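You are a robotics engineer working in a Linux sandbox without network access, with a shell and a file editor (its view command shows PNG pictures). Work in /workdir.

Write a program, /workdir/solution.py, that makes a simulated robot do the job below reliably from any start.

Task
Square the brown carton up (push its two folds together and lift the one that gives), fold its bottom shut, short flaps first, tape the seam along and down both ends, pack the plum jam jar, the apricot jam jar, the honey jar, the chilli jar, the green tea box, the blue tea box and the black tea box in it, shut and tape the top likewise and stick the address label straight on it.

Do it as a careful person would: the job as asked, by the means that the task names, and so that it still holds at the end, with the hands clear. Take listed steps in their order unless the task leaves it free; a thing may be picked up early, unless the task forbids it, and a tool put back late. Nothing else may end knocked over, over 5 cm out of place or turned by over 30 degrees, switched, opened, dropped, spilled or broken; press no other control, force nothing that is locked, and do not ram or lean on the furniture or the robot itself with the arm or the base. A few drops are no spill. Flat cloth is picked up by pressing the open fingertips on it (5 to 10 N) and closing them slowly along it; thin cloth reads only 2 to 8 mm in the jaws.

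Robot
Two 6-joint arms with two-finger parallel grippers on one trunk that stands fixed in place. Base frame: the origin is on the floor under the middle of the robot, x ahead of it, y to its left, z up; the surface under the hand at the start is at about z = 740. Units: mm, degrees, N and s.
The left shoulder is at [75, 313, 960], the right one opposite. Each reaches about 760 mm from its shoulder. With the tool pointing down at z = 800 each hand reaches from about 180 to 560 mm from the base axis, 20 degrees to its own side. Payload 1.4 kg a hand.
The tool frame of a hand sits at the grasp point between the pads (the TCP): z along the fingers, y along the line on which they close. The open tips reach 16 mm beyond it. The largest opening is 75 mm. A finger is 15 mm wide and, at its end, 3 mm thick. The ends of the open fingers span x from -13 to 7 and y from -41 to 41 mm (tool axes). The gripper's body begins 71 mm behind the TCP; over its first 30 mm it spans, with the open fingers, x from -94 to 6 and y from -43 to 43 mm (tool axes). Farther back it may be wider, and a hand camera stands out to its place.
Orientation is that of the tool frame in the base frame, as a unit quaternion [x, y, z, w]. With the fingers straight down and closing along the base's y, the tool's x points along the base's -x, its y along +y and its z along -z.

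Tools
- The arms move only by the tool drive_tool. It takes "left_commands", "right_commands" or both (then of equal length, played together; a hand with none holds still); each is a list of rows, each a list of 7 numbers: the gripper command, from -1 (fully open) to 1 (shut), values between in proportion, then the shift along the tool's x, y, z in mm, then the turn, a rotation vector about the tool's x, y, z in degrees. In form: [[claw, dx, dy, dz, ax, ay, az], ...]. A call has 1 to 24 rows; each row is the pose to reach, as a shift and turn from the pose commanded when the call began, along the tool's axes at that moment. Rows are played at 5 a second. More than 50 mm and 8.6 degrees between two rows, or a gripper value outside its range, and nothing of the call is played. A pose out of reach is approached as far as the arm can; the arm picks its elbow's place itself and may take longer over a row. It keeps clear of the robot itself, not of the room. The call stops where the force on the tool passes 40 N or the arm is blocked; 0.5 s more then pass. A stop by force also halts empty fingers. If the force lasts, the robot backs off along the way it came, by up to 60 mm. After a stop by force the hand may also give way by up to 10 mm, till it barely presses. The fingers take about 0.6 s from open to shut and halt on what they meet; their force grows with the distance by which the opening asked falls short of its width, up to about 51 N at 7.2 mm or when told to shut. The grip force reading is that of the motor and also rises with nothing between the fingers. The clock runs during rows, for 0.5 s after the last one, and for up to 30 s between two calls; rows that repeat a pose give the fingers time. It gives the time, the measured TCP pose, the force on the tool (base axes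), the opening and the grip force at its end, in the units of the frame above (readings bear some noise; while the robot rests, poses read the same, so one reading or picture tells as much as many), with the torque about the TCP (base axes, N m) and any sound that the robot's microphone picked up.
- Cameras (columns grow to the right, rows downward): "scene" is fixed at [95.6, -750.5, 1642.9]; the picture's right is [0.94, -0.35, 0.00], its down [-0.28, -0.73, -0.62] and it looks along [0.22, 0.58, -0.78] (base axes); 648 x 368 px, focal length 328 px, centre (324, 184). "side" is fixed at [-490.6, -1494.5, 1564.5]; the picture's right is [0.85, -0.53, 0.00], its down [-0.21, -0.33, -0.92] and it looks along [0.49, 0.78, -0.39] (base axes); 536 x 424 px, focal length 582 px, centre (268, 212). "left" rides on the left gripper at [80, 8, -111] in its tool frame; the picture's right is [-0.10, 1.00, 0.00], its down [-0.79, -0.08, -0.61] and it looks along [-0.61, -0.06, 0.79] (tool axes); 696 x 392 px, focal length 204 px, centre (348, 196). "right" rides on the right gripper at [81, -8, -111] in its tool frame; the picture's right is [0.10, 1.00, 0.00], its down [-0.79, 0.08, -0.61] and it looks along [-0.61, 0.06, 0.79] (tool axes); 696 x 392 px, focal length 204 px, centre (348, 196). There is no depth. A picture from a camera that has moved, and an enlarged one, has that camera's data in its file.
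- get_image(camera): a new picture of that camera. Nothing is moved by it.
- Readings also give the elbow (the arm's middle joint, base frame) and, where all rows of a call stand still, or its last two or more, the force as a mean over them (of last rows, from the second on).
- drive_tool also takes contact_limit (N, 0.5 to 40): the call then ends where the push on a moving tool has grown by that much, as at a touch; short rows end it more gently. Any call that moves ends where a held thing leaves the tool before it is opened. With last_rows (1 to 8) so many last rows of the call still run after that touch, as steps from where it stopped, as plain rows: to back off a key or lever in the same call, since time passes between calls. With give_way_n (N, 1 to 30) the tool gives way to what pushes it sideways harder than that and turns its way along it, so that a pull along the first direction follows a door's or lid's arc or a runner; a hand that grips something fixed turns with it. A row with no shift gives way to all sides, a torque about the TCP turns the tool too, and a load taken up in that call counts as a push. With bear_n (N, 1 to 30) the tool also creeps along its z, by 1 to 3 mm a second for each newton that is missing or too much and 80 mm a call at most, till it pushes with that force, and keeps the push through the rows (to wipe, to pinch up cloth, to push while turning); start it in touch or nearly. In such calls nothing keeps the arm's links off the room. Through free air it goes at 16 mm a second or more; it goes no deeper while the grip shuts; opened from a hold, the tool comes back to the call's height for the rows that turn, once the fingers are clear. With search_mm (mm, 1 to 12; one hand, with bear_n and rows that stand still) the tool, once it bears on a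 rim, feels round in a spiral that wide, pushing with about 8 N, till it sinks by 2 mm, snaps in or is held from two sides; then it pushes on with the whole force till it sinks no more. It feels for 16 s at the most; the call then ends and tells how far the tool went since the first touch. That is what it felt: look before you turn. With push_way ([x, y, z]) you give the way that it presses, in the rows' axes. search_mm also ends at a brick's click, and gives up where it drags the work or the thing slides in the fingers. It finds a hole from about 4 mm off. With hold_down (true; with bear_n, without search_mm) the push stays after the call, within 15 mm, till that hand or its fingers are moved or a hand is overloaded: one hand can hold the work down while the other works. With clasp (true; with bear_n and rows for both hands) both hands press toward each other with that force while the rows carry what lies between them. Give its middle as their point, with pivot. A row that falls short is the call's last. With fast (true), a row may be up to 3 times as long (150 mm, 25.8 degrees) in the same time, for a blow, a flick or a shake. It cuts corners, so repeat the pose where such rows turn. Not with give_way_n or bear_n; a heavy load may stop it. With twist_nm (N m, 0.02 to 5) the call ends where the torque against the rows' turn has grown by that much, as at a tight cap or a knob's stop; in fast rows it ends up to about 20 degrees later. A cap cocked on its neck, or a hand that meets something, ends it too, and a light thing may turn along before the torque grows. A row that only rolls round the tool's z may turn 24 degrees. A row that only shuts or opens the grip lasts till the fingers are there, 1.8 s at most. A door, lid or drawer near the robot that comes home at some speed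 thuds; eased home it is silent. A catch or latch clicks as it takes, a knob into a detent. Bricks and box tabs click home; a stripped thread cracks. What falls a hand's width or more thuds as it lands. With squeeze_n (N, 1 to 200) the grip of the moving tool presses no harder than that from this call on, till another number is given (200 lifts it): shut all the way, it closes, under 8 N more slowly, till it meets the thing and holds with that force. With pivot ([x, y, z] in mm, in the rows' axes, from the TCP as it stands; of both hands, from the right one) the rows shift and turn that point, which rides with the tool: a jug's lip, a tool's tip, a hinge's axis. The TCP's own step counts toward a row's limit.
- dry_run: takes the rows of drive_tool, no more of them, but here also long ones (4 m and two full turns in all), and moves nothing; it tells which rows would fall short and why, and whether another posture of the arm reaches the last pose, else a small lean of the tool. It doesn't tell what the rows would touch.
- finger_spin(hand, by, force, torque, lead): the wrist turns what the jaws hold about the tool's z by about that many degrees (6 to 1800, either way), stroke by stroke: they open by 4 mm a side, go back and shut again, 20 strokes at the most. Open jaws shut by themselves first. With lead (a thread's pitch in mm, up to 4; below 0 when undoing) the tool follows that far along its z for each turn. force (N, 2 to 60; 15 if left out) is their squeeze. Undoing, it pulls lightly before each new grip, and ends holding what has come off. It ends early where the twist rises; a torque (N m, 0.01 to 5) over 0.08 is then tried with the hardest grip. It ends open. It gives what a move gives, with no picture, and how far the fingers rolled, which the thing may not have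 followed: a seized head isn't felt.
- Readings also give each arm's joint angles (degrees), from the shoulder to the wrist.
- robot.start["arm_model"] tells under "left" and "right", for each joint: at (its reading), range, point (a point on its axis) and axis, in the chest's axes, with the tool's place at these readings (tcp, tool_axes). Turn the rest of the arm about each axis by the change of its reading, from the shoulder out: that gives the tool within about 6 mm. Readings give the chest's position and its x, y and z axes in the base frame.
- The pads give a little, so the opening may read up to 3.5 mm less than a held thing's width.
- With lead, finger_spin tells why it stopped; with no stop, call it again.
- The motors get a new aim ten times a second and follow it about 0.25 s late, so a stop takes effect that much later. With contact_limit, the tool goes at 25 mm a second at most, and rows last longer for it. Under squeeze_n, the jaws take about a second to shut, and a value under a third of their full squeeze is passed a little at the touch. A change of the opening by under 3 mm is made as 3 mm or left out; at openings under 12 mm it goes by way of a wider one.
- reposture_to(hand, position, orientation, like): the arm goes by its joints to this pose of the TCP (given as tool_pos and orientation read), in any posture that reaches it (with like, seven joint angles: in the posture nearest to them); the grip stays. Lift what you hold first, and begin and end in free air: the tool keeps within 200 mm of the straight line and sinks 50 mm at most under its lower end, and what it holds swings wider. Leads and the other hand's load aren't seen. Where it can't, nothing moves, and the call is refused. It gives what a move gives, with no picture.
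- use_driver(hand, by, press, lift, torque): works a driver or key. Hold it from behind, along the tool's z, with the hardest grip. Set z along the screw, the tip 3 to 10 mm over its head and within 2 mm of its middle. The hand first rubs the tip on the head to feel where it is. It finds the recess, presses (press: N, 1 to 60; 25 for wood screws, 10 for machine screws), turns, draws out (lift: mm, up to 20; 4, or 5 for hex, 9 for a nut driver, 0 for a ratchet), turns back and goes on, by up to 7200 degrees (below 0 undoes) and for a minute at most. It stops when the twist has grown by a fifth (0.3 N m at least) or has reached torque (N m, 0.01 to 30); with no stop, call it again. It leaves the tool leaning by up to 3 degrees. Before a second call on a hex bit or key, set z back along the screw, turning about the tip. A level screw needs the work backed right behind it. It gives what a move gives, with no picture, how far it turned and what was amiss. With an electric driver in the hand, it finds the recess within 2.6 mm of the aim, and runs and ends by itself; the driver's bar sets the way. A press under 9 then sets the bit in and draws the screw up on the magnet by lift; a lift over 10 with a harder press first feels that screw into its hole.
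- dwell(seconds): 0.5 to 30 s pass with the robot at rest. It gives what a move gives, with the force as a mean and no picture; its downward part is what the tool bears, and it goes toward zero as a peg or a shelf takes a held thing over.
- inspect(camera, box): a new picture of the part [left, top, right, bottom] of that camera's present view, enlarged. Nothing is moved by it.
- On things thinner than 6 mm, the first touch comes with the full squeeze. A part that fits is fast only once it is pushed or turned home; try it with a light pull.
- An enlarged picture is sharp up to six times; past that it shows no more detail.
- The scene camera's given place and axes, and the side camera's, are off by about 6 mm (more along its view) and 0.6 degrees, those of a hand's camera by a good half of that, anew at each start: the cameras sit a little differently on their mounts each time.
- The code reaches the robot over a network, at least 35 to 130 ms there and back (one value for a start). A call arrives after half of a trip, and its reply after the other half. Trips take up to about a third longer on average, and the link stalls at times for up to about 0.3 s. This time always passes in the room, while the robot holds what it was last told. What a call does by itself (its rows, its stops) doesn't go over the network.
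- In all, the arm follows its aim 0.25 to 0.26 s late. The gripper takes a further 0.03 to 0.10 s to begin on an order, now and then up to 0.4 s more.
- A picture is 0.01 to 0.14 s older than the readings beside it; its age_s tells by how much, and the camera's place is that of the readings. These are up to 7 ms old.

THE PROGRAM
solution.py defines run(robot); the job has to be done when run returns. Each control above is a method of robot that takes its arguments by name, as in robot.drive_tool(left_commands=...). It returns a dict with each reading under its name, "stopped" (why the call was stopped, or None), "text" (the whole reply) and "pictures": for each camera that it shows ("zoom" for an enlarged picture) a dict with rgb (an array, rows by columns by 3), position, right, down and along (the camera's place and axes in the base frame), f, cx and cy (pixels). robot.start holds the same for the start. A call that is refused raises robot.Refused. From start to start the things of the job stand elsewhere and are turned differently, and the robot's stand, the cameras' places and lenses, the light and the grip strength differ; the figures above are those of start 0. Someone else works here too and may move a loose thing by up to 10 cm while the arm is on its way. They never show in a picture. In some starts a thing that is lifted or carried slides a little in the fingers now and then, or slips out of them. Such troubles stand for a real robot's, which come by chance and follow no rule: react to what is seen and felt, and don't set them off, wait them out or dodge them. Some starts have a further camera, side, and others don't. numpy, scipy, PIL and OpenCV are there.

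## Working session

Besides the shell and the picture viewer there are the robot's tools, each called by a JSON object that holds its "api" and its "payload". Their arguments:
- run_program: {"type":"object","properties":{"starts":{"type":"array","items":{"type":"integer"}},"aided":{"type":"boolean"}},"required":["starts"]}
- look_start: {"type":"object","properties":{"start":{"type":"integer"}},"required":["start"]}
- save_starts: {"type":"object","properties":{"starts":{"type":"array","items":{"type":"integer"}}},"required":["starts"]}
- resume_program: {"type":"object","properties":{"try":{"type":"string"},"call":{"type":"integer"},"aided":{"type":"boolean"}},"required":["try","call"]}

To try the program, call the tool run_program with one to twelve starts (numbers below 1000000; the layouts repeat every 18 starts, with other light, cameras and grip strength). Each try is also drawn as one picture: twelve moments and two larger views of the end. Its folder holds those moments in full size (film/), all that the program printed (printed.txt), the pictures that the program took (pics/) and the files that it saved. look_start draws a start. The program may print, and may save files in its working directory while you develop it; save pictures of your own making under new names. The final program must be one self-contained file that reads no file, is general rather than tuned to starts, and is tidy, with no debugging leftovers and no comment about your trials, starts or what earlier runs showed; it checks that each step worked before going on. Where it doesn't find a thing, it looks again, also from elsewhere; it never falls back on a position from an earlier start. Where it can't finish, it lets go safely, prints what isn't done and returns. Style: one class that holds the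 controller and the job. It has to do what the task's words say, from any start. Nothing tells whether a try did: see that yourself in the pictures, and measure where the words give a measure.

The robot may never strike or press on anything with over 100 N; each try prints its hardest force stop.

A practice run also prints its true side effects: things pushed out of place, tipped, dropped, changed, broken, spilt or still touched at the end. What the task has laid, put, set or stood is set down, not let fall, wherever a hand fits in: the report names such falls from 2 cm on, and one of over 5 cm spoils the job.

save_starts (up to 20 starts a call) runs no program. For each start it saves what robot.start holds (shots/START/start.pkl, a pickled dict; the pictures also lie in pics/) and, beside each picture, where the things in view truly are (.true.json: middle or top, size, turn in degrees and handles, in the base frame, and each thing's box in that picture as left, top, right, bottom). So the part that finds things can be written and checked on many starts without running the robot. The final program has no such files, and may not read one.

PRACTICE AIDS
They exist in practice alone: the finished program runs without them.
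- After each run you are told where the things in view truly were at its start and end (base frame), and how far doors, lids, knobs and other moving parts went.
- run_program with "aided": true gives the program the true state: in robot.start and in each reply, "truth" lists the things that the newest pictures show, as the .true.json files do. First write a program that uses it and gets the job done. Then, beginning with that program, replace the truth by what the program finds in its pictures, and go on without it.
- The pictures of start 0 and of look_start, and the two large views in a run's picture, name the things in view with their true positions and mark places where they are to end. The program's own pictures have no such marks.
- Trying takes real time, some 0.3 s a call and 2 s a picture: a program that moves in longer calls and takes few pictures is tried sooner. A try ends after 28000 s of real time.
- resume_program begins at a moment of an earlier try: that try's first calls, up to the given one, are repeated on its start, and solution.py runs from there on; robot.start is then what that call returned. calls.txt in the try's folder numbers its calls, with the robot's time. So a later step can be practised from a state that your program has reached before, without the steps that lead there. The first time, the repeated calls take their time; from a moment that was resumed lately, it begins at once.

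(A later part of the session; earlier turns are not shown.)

```bash
cd /workdir && ls tools && cat tools/mk.sh
```

```text
ba.py
ba2.py
ba3.py
ba4.py
ba5.py
fit0.py
fit1.py
fit2.py
fit3.py
flap.py
flip.py
gun.py
gun2.py
kin.py
last.sh
lay.py
lib.py
lib_old.py
mk.sh
mont.py
off.py
pack.py
pin.py
rect.py
sq.py
summ.py
tape.py
topviews.py
turn.py
#!/bin/bash
# mk.sh [run state] <<E : lib + kin + stdin -> solution.py ; with args, STATE= from runs/<run>*/state_<name>.txt
cd /workdir; cat tools/lib.py > solution.py; sed -n '/^LO=/,/^if __name__/p' tools/kin.py | grep -v __name__ >> solution.py
if [ -n "$1" ]; then f=$(ls runs/$1*/state_$2.txt); echo "STATE='$(cut -d' ' -f2 $f)'" >> solution.py; echo "resume $(dirname $f) call $(cut -d' ' -f1 $f)"; fi
cat >> solution.py
cat >> solution.py <<'X'
def run(robot):
    try: main(robot)
    except Exception:
        import traceback; print(traceback.format_exc())
    print(' '*2500)
X
```

```bash
cd /workdir && cat tools/lib.py && cat tools/kin.py
```

```text
import numpy as np, cv2, pickle
from scipy.spatial.transform import Rotation as Ro
from PIL import Image
np.set_printoptions(precision=1,suppress=True,linewidth=200)
A=lambda *a:np.array(a[0] if len(a)==1 else a,float)
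def unit(v): v=np.asarray(v,float); return v/np.linalg.norm(v)
def rot(axis,deg): return Ro.from_rotvec(unit(axis)*np.radians(deg)).as_matrix()
X,Y,Z=np.eye(3)
def frame(z,x):
    z=unit(z); x=unit(np.asarray(x,float)-z*(z@x)); return np.column_stack([x,np.cross(z,x),z])
DOWN=frame(-Z,-X)
def rv(R): return Ro.from_matrix(R).as_rotvec(degrees=True)
sin=lambda a:np.sin(np.radians(a)); cos=lambda a:np.cos(np.radians(a))
H=('left','right')
CAL={13:{'left':[-0.38,-0.64,0.05,-3.66,-0.95,-1.49,3.36,0.97,-5.03,-0.47,0.03,-0.03,-15.2,1.78,-0.59],'right':[-0.07,-0.15,0.15,-3.8,1.7,-2.02,3.54,-0.14,0.59,0.24,-0.03,-0.04,-15.66,8.89,3.38]},
 15:{'left':[-0.51,0.06,-0.17,3.73,-0.37,-3.85,1.39,-1.07,-3.78,-0.27,-0.42,0.08,13.87,-3.3,-3.58],'right':[-0.42,-0.61,-0.23,-0.89,-0.62,3.6,2.62,3.58,1.07,-0.19,-0.12,-0.05,-5.2,-1.42,-1.23]}}
FR=A(.34,.88,.82,.75,.8,.7); SAG=A(0,.45,.6,.5,-.5,0); DROOP=A(0,0,-.3,-.2,.5,0)
def grav(q):
    q=np.radians(q); t=q[1]+q[2]+q[3]
    a=264*np.sin(q[1]); b=-60*np.cos(q[1]+q[2])+245*np.sin(q[1]+q[2]); c=np.sin(t)*(74+60*np.sin(q[4]))
    return np.array([0,(a*3+b*1.8+c*1.2)/1000,(b*1.8+c*1.2)/1000,c*1.2/200,np.cos(t)*np.cos(q[4]),0])
STIFF=A(80,80,80,11,10.5,10)
def push(h,q,F,at):
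    p,R,_=fk(h,q); out=np.zeros(6)
    if not np.any(F): return out
    for i in range(6):
        p1,R1,_=fk(h,q+np.eye(6)[i]*.01); out[i]=(p1+R1@at-p-R@at)@F/1000/np.radians(.01)
    return np.degrees(out/STIFF)
class Dev:
    def __init__(s,robot,cal=15,state=None):
        s.robot=robot; s.r=robot.start; s.n=0; s.cal={h:A(CAL[cal][h]) if cal else np.zeros(15) for h in H}
        s.cmd={h:s.read(h) for h in H}; s.way={h:np.zeros(6) for h in H}; s.trim={h:np.zeros(6) for h in H}
        s.grip={h:(-1. if s.r[h+'_gripper_width']>70 else 1.) for h in H}
        s.aim={h:s.pose(h) for h in H}; s.F={h:np.zeros(3) for h in H}; s.at={h:A(0,0,16) for h in H}; s.mass={h:(0,np.zeros(3)) for h in H}; s.truth={}; s.cams=dict(robot.start.get('pictures') or {})
        if state: s.__dict__.update(pickle.loads(bytes.fromhex(state)))
        s.take(s.r)
    def mark(s,name):
        open(f'state_{name}.txt','w').write(f'{s.n} '+pickle.dumps({k:getattr(s,k) for k in('cmd','way','trim','grip','aim','n','F','at','mass')}|dict(truth=s.truth,cams={k:{a:b for a,b in c.items() if a!='rgb'}|dict(shape=c['rgb'].shape if 'rgb' in c else c['shape']) for k,c in s.cams.items()})).hex())
    def take(s,r):
        if 'left_tool_pos' in r: s.r=r
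        for l in (r.get('text') or '').split('\n'):
            if not l.startswith(('left_','right_','chest','time','left joints','right joints')) and 'left_tool_pos' in r and l.strip() and s.n and not r.get('pictures'): print('  ##',s.n,l[:200])
        for t in r.get('truth') or []: s.truth[t['name']]=t
        return r
    def read(s,h): return A(s.r[h+'_tool_pos']),Ro.from_quat(s.r[h+'_orientation']).as_matrix()
    def q(s,h): return ik(h,*s.read(h))[0]
    def true(s,h,q): c=s.cal[h]; p,R,_=fk(h,q+c[:6]+SAG*grav(q)); return p+c[12:],R
    def pose(s,h): return s.true(h,s.q(h))
    def solve(s,h,p,R):
        c=s.cal[h]; q,m=ik(h,p-c[12:],R); q=q-c[:6]
        q=q-SAG*grav(q)
        if m<3 or (q<LO+2).any() or (q>HI-2).any():
            from scipy.optimize import least_squares
            lo,hi=LO+2,HI-2; lo[2]=22
            def f(x): a,B=s.true(h,x); return np.r_[a-p,rv(B@R.T)*1.5]
            r=least_squares(f,np.clip(q,lo+.1,hi-.1),bounds=(lo,hi),xtol=1e-4); q=r.x
            if np.linalg.norm(r.fun)>3 and s.n!=getattr(s,'warned',-1): s.warned=s.n; print('!! out of reach',h,p,q.round(),r.fun.round())
        return q
    def show(s,tag='',hs=H):
        for h in hs:
            p,R=s.pose(h);c,C=s.aim[h]
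            print(f"[{s.n}] {tag} t={s.r['time']:.0f} {h[0]} p={p} e={p-c} r={rv(R@C.T)} F={A(s.r[h+'_wrist_force'])} w={s.r[h+'_gripper_width']} q={s.q(h).round().astype(int)}",(s.r['stopped'] or '')[:60])
    def send(s,rows,**kw):
        """rows: hand -> list of (commanded joints, grip)"""
        P={h:[(*s.cmd[h],s.grip[h])]+[(*fk(h,q)[:2],g) for q,g in rows[h]] for h in rows}; out={h:[] for h in P}
        for k in range(1,len(P[next(iter(P))])):
            n=max(1,*[int(np.ceil(max(np.linalg.norm(P[h][k][0]-P[h][k-1][0])/49,np.linalg.norm(rv(P[h][k][1].T@P[h][k-1][1]))/8.4))) for h in P])
            for h in P: out[h]+=[(*mix(P[h][k-1],P[h][k],i/n),P[h][k][2]) for i in range(1,n+1)]
        N=len(out[next(iter(P))])
        for a in range(0,N,24):
            arg={}
            for h in P:
                p0,R0=s.cmd[h]; arg[h+'_commands']=[[float(g),*map(float,R0.T@(p-p0)),*map(float,rv(R0.T@R))] for p,R,g in out[h][a:a+24]]
            s.n+=1; r=s.take(s.robot.drive_tool(**arg,**kw))
            for h in P:
                p,R,g=out[h][min(a+24,N)-1]; s.grip[h]=g; s.cmd[h]=s.read(h) if r['stopped'] else (p,R)
                if r['stopped']: s.aim[h]=s.pose(h)
            if r['stopped']: s.show('STOP'); raise RuntimeError(r['stopped'])
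            if 'out of reach' in r['text'] or 'would meet' in r['text']: s.show('REACH'); raise RuntimeError('reach')
        return r
    def go(s,left=None,right=None,step=30,turn=6,hold=0,quiet=False,settle=0,keep=False,**kw):
        W={h:([w] if isinstance(w,tuple) else w) for h,w in (('left',left),('right',right)) if w is not None}
        T={h:[] for h in W}; cur={h:(*s.aim[h],s.grip[h],s.F[h]) for h in W}
        for k in range(len(next(iter(W.values())))):
            nxt={h:(cur[h][0] if W[h][k][0] is None else A(W[h][k][0]),cur[h][1] if W[h][k][1] is None else W[h][k][1],W[h][k][2] if len(W[h][k])>2 and W[h][k][2] is not None else cur[h][2],A(W[h][k][3]) if len(W[h][k])>3 else np.zeros(3)) for h in W}
            n=max(1,*[int(np.ceil(max(np.linalg.norm(nxt[h][0]-cur[h][0])/step,np.linalg.norm(rv(cur[h][1].T@nxt[h][1]))/turn,np.linalg.norm(nxt[h][3]-cur[h][3])/2)-1e-6)) for h in W])
            for h in W: T[h]+=[(*mix(cur[h],nxt[h],i/n),nxt[h][2],cur[h][3]+(nxt[h][3]-cur[h][3])*i/n) for i in range(1,n+1)]
            cur=nxt
        rows={h:[] for h in W}
        for h in W:
            if not keep: s.trim[h]=np.zeros(6)
            last=s.solve(h,*s.aim[h])
            for p,R,g,F in T[h]:
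                q=s.solve(h,p,R); dq=q-last; mv=abs(dq)>.08; s.way[h]=np.where(mv,np.sign(dq),s.way[h]); last=np.where(mv,q,last)
                s.F[h]=F; rows[h].append((s.ff(h,q),g))
            rows[h]+=[rows[h][-1]]*hold; s.aim[h]=cur[h][:2]
        r=s.send(rows,**kw)
        if settle and not r['stopped']: s.settle(*W,n=settle)
        if not quiet: s.show('go',list(W))
        return r
    def move(s,step=30,turn=6,**W):
        out={}
        Q={h:(s.solve(h,*s.aim[h]),s.solve(h,*w[:2])) for h,w in W.items()}
        n=int(max(abs(b-a).max() for a,b in Q.values())/5)+1
        for h,(a,b) in Q.items(): out[h]=[(*s.true(h,a+(b-a)*t),*W[h][2:3]) for t in np.linspace(0,1,n+1)[1:]]
        return s.go(**out,step=step,turn=turn,quiet=True)
    def jaws(s,h,g,**kw):
        s.grip[h]=g; s.n+=1; return s.take(s.robot.drive_tool(**{h+'_commands':[[g,0,0,0,0,0,0]]},**kw))
    def ff(s,h,q): return np.clip(q+s.way[h]*FR+DROOP*grav(q)+s.trim[h]+push(h,q,s.F[h],s.at[h])+push(h,q,Z*9.81*s.mass[h][0],s.mass[h][1]),np.maximum(LO+.5,[-999,-999,18,-999,-999,-999]),HI-.5)
    def settle(s,*hs,n=2,tol=2.5):
        for i in range(n):
            rows={}
            for h in hs:
                p,R=s.pose(h)
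                if np.linalg.norm(p-s.aim[h][0])<tol and np.linalg.norm(rv(R.T@s.aim[h][1]))<1: continue
                q=s.solve(h,*s.aim[h]); e=q-s.q(h); mv=abs(e)>A(.15,.25,.25,.3,.3,.5)
                s.way[h]=np.where(mv,np.sign(e),s.way[h]); s.trim[h]=s.trim[h]+e*mv*.8
                rows[h]=[(s.ff(h,q),s.grip[h])]*2
            if not rows: break
            s.send(rows)
    def pic(s,cam,box=None):
        s.n+=1
        r=s.robot.get_image(camera=cam) if box is None else s.robot.inspect(camera=cam,box=[int(b) for b in box])
        s.take(r); return r['pictures'][cam if box is None else 'zoom']
    def zoom(s,cam,P,size=400):
        c=s.cams[cam]; u=project(c,P); w=size*c['f']/((A(P)-c['position'])@c['along'])/2
        Hh,Ww=(368,648) if cam=='scene' else (424,536)
        return s.pic(cam,[max(0,u[0]-w),max(0,u[1]-w*.7),min(Ww,u[0]+w),min(Hh,u[1]+w*.7)])
    def angles(d):
        t=d.truth.get('brown carton',{})
        print('   ',' '.join(''.join(w[0] for w in n[13:].replace(' flap','').split())+f"={t['now']:.0f}" for n,t in sorted(d.truth.items()) if 'now' in t and 'carton' in n),[t.get(k) for k in('centre','yaw','tilt')])
def mix(a,b,t): return a[0]+(b[0]-a[0])*t, a[1]@Ro.from_rotvec(Ro.from_matrix(a[1].T@b[1]).as_rotvec()*t).as_matrix()
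def project(c,P):
    d=np.asarray(P,float)-c['position']; z=d@c['along']
    return np.stack([c['cx']+c['f']*(d@c['right'])/z,c['cy']+c['f']*(d@c['down'])/z],-1)
def carton_frame(d):
    t=d.truth['brown carton inside']; a=np.radians(t['yaw']+90)
    v=A(np.cos(a),np.sin(a),0); u=np.cross(Z,v); O=A(t['top'])+44.6*v; O[2]=740
    return O,u,v
def tip(p,R,g=1,F=(0,0,0)):
    K=A([[x,y,16] for x in(-6,7) for y in(-3,3)])@R.T
    return (p-16*R[:,2]+Z*(16*R[2,2]-K[:,2].min()),R,g,F)
def seg(a,b,n=None):
    a,b=A(a),A(b); n=n or int(np.linalg.norm(b-a)/7)+2
    return a+(b-a)*np.linspace(0,1,n)[:,None]
def hand_points(h,w):
    P=[];N=[]
    def add(name,p,r=0): P.append(np.c_[p,np.full(len(p),r)]); N.extend([name]*len(p))
    for s in(-1,1):
        for z in(16,10,4,-3,-10,-17,-24,-31,-38,-45,-52,-58,-65):
            x=np.interp(-z,[-16,0,20,40,55],[-6,-16,-33,-58,-92]); t=np.interp(-z,[-16,0,20,60],[3,8,14,25])
            for y in(w/2,w/2+t): add('tip' if z>0 else 'finger',seg((x,s*y,z),(7,s*y,z)))
    for z in(-71,-85):
        for a,b in(((-94,-43),(6,-43)),((6,-43),(6,43)),((6,43),(-94,43)),((-94,43),(-94,-43)),((-44,-43),(-44,43))): add('body',seg((*a,z),(*b,z)))
    add('motor',seg((-44,0,-114),(-44,0,-166)),29); y=8 if h=='left' else -8
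    add('stalk',seg((-15,0,-125),(81,y,-125)),6); add('camera',A([[81,y,-120]]),16)
    return np.vstack(P),N
def arm_points(d,h,q,w):
    P,N=hand_points(h,w); p,R=d.true(h,q); pp,RR,(sh,el,wr,W)=fk(h,q); o=p-pp
    P=np.c_[P[:,:3]@R.T+p,P[:,3]]; ax=unit(W-wr); rad=unit(A(*(W-sh)[:2],0)); out=np.cross(ax,np.cross(Z,rad))
    f=unit(wr-el); bend=el+60*unit(rot(np.cross(Z,rad),-76.2)@f)+30*f
    for name,a,b,r in(('j5',W+out*50,W+out*70,38),('wrist',wr,W,30),('forearm',bend,wr,36),('elbow',el,bend,42),('upper',sh,el,35)):
        S=seg(a,b,8)+o; P=np.vstack([P,np.c_[S,np.full(8,r)]]); N=N+[name]*8
    return P,N
def box_dist(P,c,R,half):
    e=abs((P[:,:3]-c)@R)-half
    return np.linalg.norm(np.maximum(e,0),axis=1)+np.minimum(e.max(1),0)-P[:,3]
def carton_boxes(C,T,flap={},shear=90):
    """T columns: u, tube axis (towards 'top'), w. flap angles by name e.g. 'left-','back+'"""
    B={}; u,v,w=T.T
    for name,n,off,e,half,hh in(('left',u,118.3,w,85,47),('right',-u,118.3,w,85,47),('back',w,85,u,120,50.5),('front',-w,85,u,120,50.5)):
        B[name]=(C+n*off,np.column_stack([e,v,n]),A(half,hh,1.75))
        for s,k in((1,'+'),(-1,'-')):
            a=flap.get(name+k,0); f=s*v*cos(a)-n*sin(a)
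            B[name+k]=(C+n*off+s*v*hh+f*43,np.column_stack([e,f,np.cross(e,f)]),A(half-3.5,43,1.75))
    return B
def clearance(d,h,pose,w,B,skip=()):
    P,N=arm_points(d,h,d.solve(h,*pose[:2]),w); out={}
    for k,b in B.items():
        D=box_dist(P,*b)
        for part in set(N):
            if (part,k) in skip or part in skip or k in skip: continue
            out[part,k]=D[[n==part for n in N]].min()
    return ' '.join(f'{a}/{b}={x:.0f}' for (a,b),x in sorted(out.items(),key=lambda t:t[1])[:4])
TABLE={'table':(A(500,0,640),np.eye(3),A(400,900,100))}
def apart(d,L,R,wl=0,wr=0):
    P,N=arm_points(d,'left',d.solve('left',*L[:2]),wl); Q,M=arm_points(d,'right',d.solve('right',*R[:2]),wr)
    D=np.linalg.norm(P[:,None,:3]-Q[None,:,:3],axis=2)-P[:,None,3]-Q[None,:,3]; i,j=np.unravel_index(D.argmin(),D.shape)
    return f'{N[i]}|{M[j]}={D.min():.0f}'
def dwell(d,t): d.n+=1; d.take(d.robot.dwell(seconds=t))
import numpy as np
from scipy.spatial.transform import Rotation as Ro
LO=np.array([-148,-88,2,-88,2,-118.]);HI=np.array([173,118,175,88,178,118.])
def fk(side,q):
    s=1 if side=='right' else -1
    base=np.array([60,-300.*s,960])
    q=np.radians(q)
    R=Ro.from_rotvec([0,0,s*q[0]]).as_matrix()
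    sh=base+R@[20,0,0]
    ry=lambda a:Ro.from_rotvec([0,a,0]).as_matrix()
    R2=R@ry(q[1]); el=sh+R2@[0,0,264]
    R3=R2@ry(q[2]); wr=el+R3@[-60,0,245]
    R4=R3@ry(q[3]); W=wr+R4@[0,0,73.9]
    R5=R4@Ro.from_rotvec([s*(q[4]-np.pi/2),0,0]).as_matrix()
    R6=R5@Ro.from_rotvec([0,0,s*q[5]]).as_matrix()
    return W+R6@[43.9,0,166.3],R6,(sh,el,wr,W)
def ik(side,p,R):
    s=1 if side=='right' else -1
    base=np.array([60,-300.*s,960])
    W=p-R@[43.9,0,166.3]-base
    a=np.arctan2(W[1],W[0]); r=np.hypot(W[0],W[1])-20
    L=Ro.from_rotvec([0,0,-a]).as_matrix()@R
    z=L[:,2]
    b=-np.arcsin(np.clip(z[1],-1,1)); t=np.arctan2(z[0],z[2])%(2*np.pi)
    M=(Ro.from_rotvec([0,t,0])*Ro.from_rotvec([b,0,0])).as_matrix().T@L
    c=np.arctan2(M[1,0],M[0,0])
    u,v=r-73.9*np.sin(t),W[2]-73.9*np.cos(t)
    d=np.hypot(u,v); l1,l2=264,np.hypot(60,245)
    ce=(d*d-l1*l1-l2*l2)/(2*l1*l2)
    e=np.arccos(np.clip(ce,-1,1))
    q2=np.arctan2(u,v)-np.arctan2(l2*np.sin(e),l1+l2*np.cos(e))
    q3=e+np.arctan2(60,245)
    q=np.degrees([s*a,q2,q3,t-q2-q3,np.pi/2+s*b,s*c])
    m=min((q-LO).min(),(HI-q).min(),(l1+l2-d))
    return q,m
if __name__=='__main__':
    import pickle
    for i in range(0,18,3):
        s=pickle.load(open(f'shots/{i}/start.pkl','rb'))
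        for h in('left','right'):
            q=np.delete(s[h+'_joint angles'],2);p,R,_=fk(h,q)
            R0=Ro.from_quat(s[h+'_orientation']).as_matrix()
            print(np.round(p-s[h+'_tool_pos'],1),np.round(Ro.from_matrix(R@R0.T).as_rotvec(degrees=True),1),np.round(ik(h,np.array(s[h+'_tool_pos']),R0)[0]-q,1))
```

```bash
cd /workdir && cat tools/flap.py && cat /tmp/m.py
```

```text
def standing(d):
    t=d.truth['brown carton inside']; a=np.radians(t['yaw']+90); v=A(np.cos(a),np.sin(a),0); u=np.cross(Z,v)
    k=d.truth['brown carton right wall']['now']
    return A(*t['top'][:2],740)-87*cos(k)*u,u,v
def on_flap(Hh,n,a,r,R,F=0,off=0,w=0):
    """fingertips on the outside of the flap hinged at Hh with outward normal n"""
    f=Z*cos(a)-n*sin(a); m=n*cos(a)+Z*sin(a)
    K=A([[x,y,16] for x in(-6,7) for y in(-3-w/2,3+w/2)])@R.T
    return Hh+f*r+m*(1.75+off)-R[:,2]*16+m*((R[:,2]*16)@m-(K@m).min()),R,1-w/37.5,-m*F
def flap_poses(C,u,top):
    v=np.cross(u,Z); P=lambda a,b,c:C+a*u+b*v+(top+c)*Z
    RS=lambda l:frame(-Z*cos(l)+u*sin(l),u); RH=frame(-Z*cos(40)-u*sin(40),u)
    f=dict(P=P)
    f['sl']=lambda a,F=0,off=0:on_flap(P(121.7,0,-3.5),u,a,60,RH,F,off,70)
    f['sr']=lambda a,F=0,off=0:on_flap(P(-121.7,0,-3.5),-u,a,60,RS(np.interp(a,[30,100],[28,12])),F,off,70)
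    RW=rot(u,-20)@frame(-Z,-v); RK=frame(-Z*cos(58)-u*sin(58),u)
    f['keep']=lambda a,F=0,off=0:on_flap(P(121.7,0,-3.5),u,a,56,RK,F,off,50)
    def wedge(a,F=0,z=0,g=-1):
        r=np.interp(a,[65,93],[70,78])
        return tip(P(-121.7+r*sin(a)+40+np.interp(a,[65,93],[0,5]),16,-1.7+r*cos(a)+z),RW,g,-F*Z)
    f['wedge']=wedge
    def pinch(s,a,g,back=0,F=0):
        T=rot(u,-s*a); R=T@frame(-Z*cos(73)-u*sin(73),u)
        return P(0,86.8*s,0)+T@(103*u+64*Z)-R[:,2]*back,R,g,-F*Z
    f['pinch']=pinch
    f['near']=lambda a,F=0,z=0:(tip(P(-50,-86.8+60*sin(a),1.7+60*cos(a)+z),RW)[0],RW,-1,-F*(Z*sin(a)-v*cos(a)))
    RF=frame(-Z*cos(48)-u*sin(48),u)
    f['far']=lambda a,F=0,z=0,s=60,w=45:(tip(P(s,86.8-62*sin(a)+1.7*cos(a)-w/2,1.7+62*cos(a)+z),RF)[0],RF,1-w/37.5,-F*(Z*sin(a)+v*cos(a)))
    return f
def up(w,dz,du=0): return (w[0]+Z*dz+du,w[1],w[2])
def flaps(d,top,look):
    C,u,v=standing(d); f=flap_poses(C,u,top); now=lambda n:d.truth[f'brown carton {n} {"bottom" if top>150 else "top"} flap']['now']
    d.go(left=[up(f['sl'](-15,0,25),70),f['sl'](-15,0,15)],right=[up(f['sr'](-15,0,15),70),f['sr'](-15,0,10)],hold=1,quiet=True)
    for S in(np.linspace(0,48,5),np.linspace(60,112,5)):
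        d.go(left=[f['sl'](a,min(a/10,4.5)) for a in S],right=[f['sr'](a,min(a/10,4.5)) for a in S],step=15,hold=1); look('short')
        assert now('left')>25
    dwell(d,18)
    S=(100,85,70,55); d.go(left=[f['sl'](a,0,6) for a in S]+[up(f['sl'](55,0,6),75,u*40)],right=[f['sr'](a,0,6) for a in S]+[up(f['sr'](55,0,6),40)],quiet=True); look('rest'); d.mark('short')
def longs(d,top,look,goal=None):
    C,u,v=standing(d); f=flap_poses(C,u,top); now=lambda n:d.truth[f'brown carton {n} {"bottom" if top>150 else "top"} flap']['now']
    d.go(right=f['wedge'](65,0,25),left=f['keep'](65,0,15),quiet=True)
    d.go(left=[f['keep'](a,F) for a,F in((70,0),(80,4),(100,4.5))],step=10,hold=1,quiet=True); d.settle('right')
    d.go(right=[f['wedge'](a,F) for a,F in((65,0),(75,3),(85,3.5),(93,3.5))],step=8,hold=1); look('wedge')
    d.go(left=[f['keep'](92,1),f['keep'](85,0,8),up(f['keep'](85,0,8),40,u*70)],right=[(*f['wedge'](91,5.5)[:3],-5.5*Z+u*1)]*3,step=15); look('wedged')
    for s,n in((-1,'front'),(1,'back')):
        pinch=lambda *a:f['pinch'](s,*a)
        d.go(left=pinch(0,-.6,60),settle=1,quiet=True)
        d.go(left=pinch(0,-.6),step=15,quiet=True); d.go(left=pinch(0,1),hold=3,quiet=True)
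        d.go(left=[pinch(a,1,0,4) for a in(0,15,30,42)],step=10,turn=4,hold=1); look(n); assert now(n)>25
        if s<0:
            d.go(right=[f['wedge'](93,0,0,.3),f['wedge'](93,0,0,1),f['wedge'](93,0,70,1)],quiet=True)
            if goal:
                y0=np.degrees(np.arctan2(v[1],v[0])); S=[flap_poses(C+(goal[0]-C)*t,rot(Z,y0+(goal[1]-y0)*t)@Y,top) for t in np.linspace(0,1,7)[1:]]
                d.go(left=[g['pinch'](s,42,1,0,2) for g in S],right=[g['wedge'](93,0,70,1) for g in S],step=12,turn=3,hold=2); look('swung')
                C=goal[0]; u=rot(Z,goal[1])@Y; v=np.cross(u,Z); f=S[-1]
        d.go(left=[pinch(a,1,0,4) for a in(55,65,72)],step=10,turn=4,hold=1,quiet=True)
        if s<0:
            d.go(right=f['near'](72,0,30),settle=1,quiet=True); d.go(right=[f['near'](72),f['near'](72,6)],step=10,hold=1)
            d.go(left=pinch(70,.6),hold=2,quiet=True); d.go(left=[pinch(66,.6,25),pinch(60,.6,60)],quiet=True); look('taken')
            d.go(right=[f['near'](80,7),f['near'](90,11)],step=8,hold=1); look('near')
        else:
            dwell(d,10)
            d.go(left=[pinch(a,1,0,2) for a in(60,45)],step=10,turn=5,quiet=True); d.go(left=pinch(42,.3),hold=2,quiet=True); d.go(left=pinch(42,.3,60),quiet=True); look('rest')
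    d.go(left=[up(f['far'](38,0,35),0,u*70+v*6),up(f['far'](38,0,35),0,v*6)],settle=1,quiet=True)
    d.go(left=[f['far'](a,F) for a,F in((38,0),(45,6),(60,7),(75,8),(86,9),(90,18))],step=8,hold=1); look('far')
    d.go(right=[f['near'](90),f['near'](90,0,30),up(f['near'](90,0,60),0,-u*150)],quiet=True); look('held'); d.mark('folded')

def top_poses(C,u):
    f=flap_poses(C,u,102.5); P=f['P']; v=np.cross(u,Z); RW=rot(u,-28)@frame(-Z,-v); RF=frame(-Z*cos(36)-u*sin(36),u)
    f['sr']=lambda a,F=0,off=0:on_flap(P(-121.7,16,-3.5),-u,a,62,RW,F,off,0)
    def sweep(s,a,F=0,z=0,off=0,at=60,w=45):
        n=Z*sin(a)+s*v*cos(a); return (tip(P(at,s*(86.8-62*sin(a)+(1.7+off)*cos(a)-w/2),1.7*sin(a)+62*cos(a)+z),RF)[0],RF,1-w/37.5,-F*n)
    f['sweep']=sweep
    return f
def close_top(d,look):
    C,u,v=upright(d); f=top_poses(C,u); W=f['sweep']
    d.move(left=up(f['sl'](-15,0,25),70),right=up(f['sr'](-15,0,15),70)); d.go(left=f['sl'](-15,0,15),right=f['sr'](-15,0,10),hold=1,quiet=True)
    for S in(np.linspace(0,48,5),np.linspace(60,106,5)):
        d.go(left=[f['sl'](a,min(a/10,4.5)) for a in S],right=[f['sr'](a,min(a/10,4.5)) for a in S],step=15,hold=1); look('short')
    dwell(d,22)
    S=(100,85,70,50); d.go(left=[f['sl'](a,0,6) for a in S]+[up(f['sl'](50,0,6),60,u*30)],right=[f['sr'](a,0,6) for a in S]+[up(f['sr'](50,0,6),40)],quiet=True); look('rest'); d.mark('short')
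def longs_top(d,look):
    C,u,v=upright(d); f=top_poses(C,u); W=f['sweep']
    d.go(right=f['wedge'](60,0,25),left=f['keep'](60,0,15),quiet=True)
    d.go(left=[f['keep'](a,F) for a,F in((65,0),(80,4),(100,4.5))],step=10,hold=1,quiet=True); d.settle('right')
    d.go(right=[f['wedge'](a,F) for a,F in((60,0),(75,3),(85,3.5),(93,3.5))],step=8,hold=1); look('wedge')
    d.go(left=[f['keep'](92,1),f['keep'](85,0,8),up(f['keep'](85,0,8),70,u*50)],right=[(*f['wedge'](100,5.5)[:3],-F*Z+u*1.5) for F in(6,9,11)],step=15); look('wedged')
    d.go(left=[W(-1,0,0,50,12,90),W(-1,0,0,0,12,90)],settle=1,quiet=True)
    d.go(left=[W(-1,a,F,0,0,90) for a,F in((0,0),(8,6),(20,8),(33,8),(45,8),(54,8))],step=8,hold=2); look('near45'); d.mark('near45')
    d.go(right=[f['wedge'](100,0,0,-1),f['wedge'](93,0,0,.3),f['wedge'](93,0,0,1),f['wedge'](93,0,80,1)],quiet=True); look('left')
    d.go(left=[W(-1,a,F,0,0,90) for a,F in((62,9),(75,10),(88,11))],step=8,hold=1); look('near88')
    d.go(right=f['near'](88,0,30),settle=1,quiet=True); d.go(right=[f['near'](88),f['near'](90,14)],step=10,hold=1)
    d.go(left=[W(-1,88,0,0,0,90),W(-1,88,0,100,0,90),W(1,0,0,50,12),W(1,0,0,0,12)],settle=1,quiet=True); look('taken')
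    d.go(left=[W(1,a,F) for a,F in((0,0),(8,6),(20,7),(33,7),(45,7))],step=8,hold=1); look('far45')
    d.go(left=[W(1,a,F) for a,F in((60,7),(75,8),(86,9),(90,18))],step=8,hold=1); look('far')
    d.go(right=[f['near'](90),f['near'](90,0,30),up(f['near'](90,0,70),0,-u*50-v*80)],quiet=True); look('held'); d.mark('folded')
def main(robot):
    d=Dev(robot,state=STATE)
    def look(tag=''): d.zoom('scene',A(420,-40,820),520); C,u,v=upright(d); print(tag,C,np.degrees(np.arctan2(v[1],v[0])).round(),[round(d.truth[f'brown carton {n} top flap']['now']) for n in('right','left','front','back')])
    longs_top(d,look)
```

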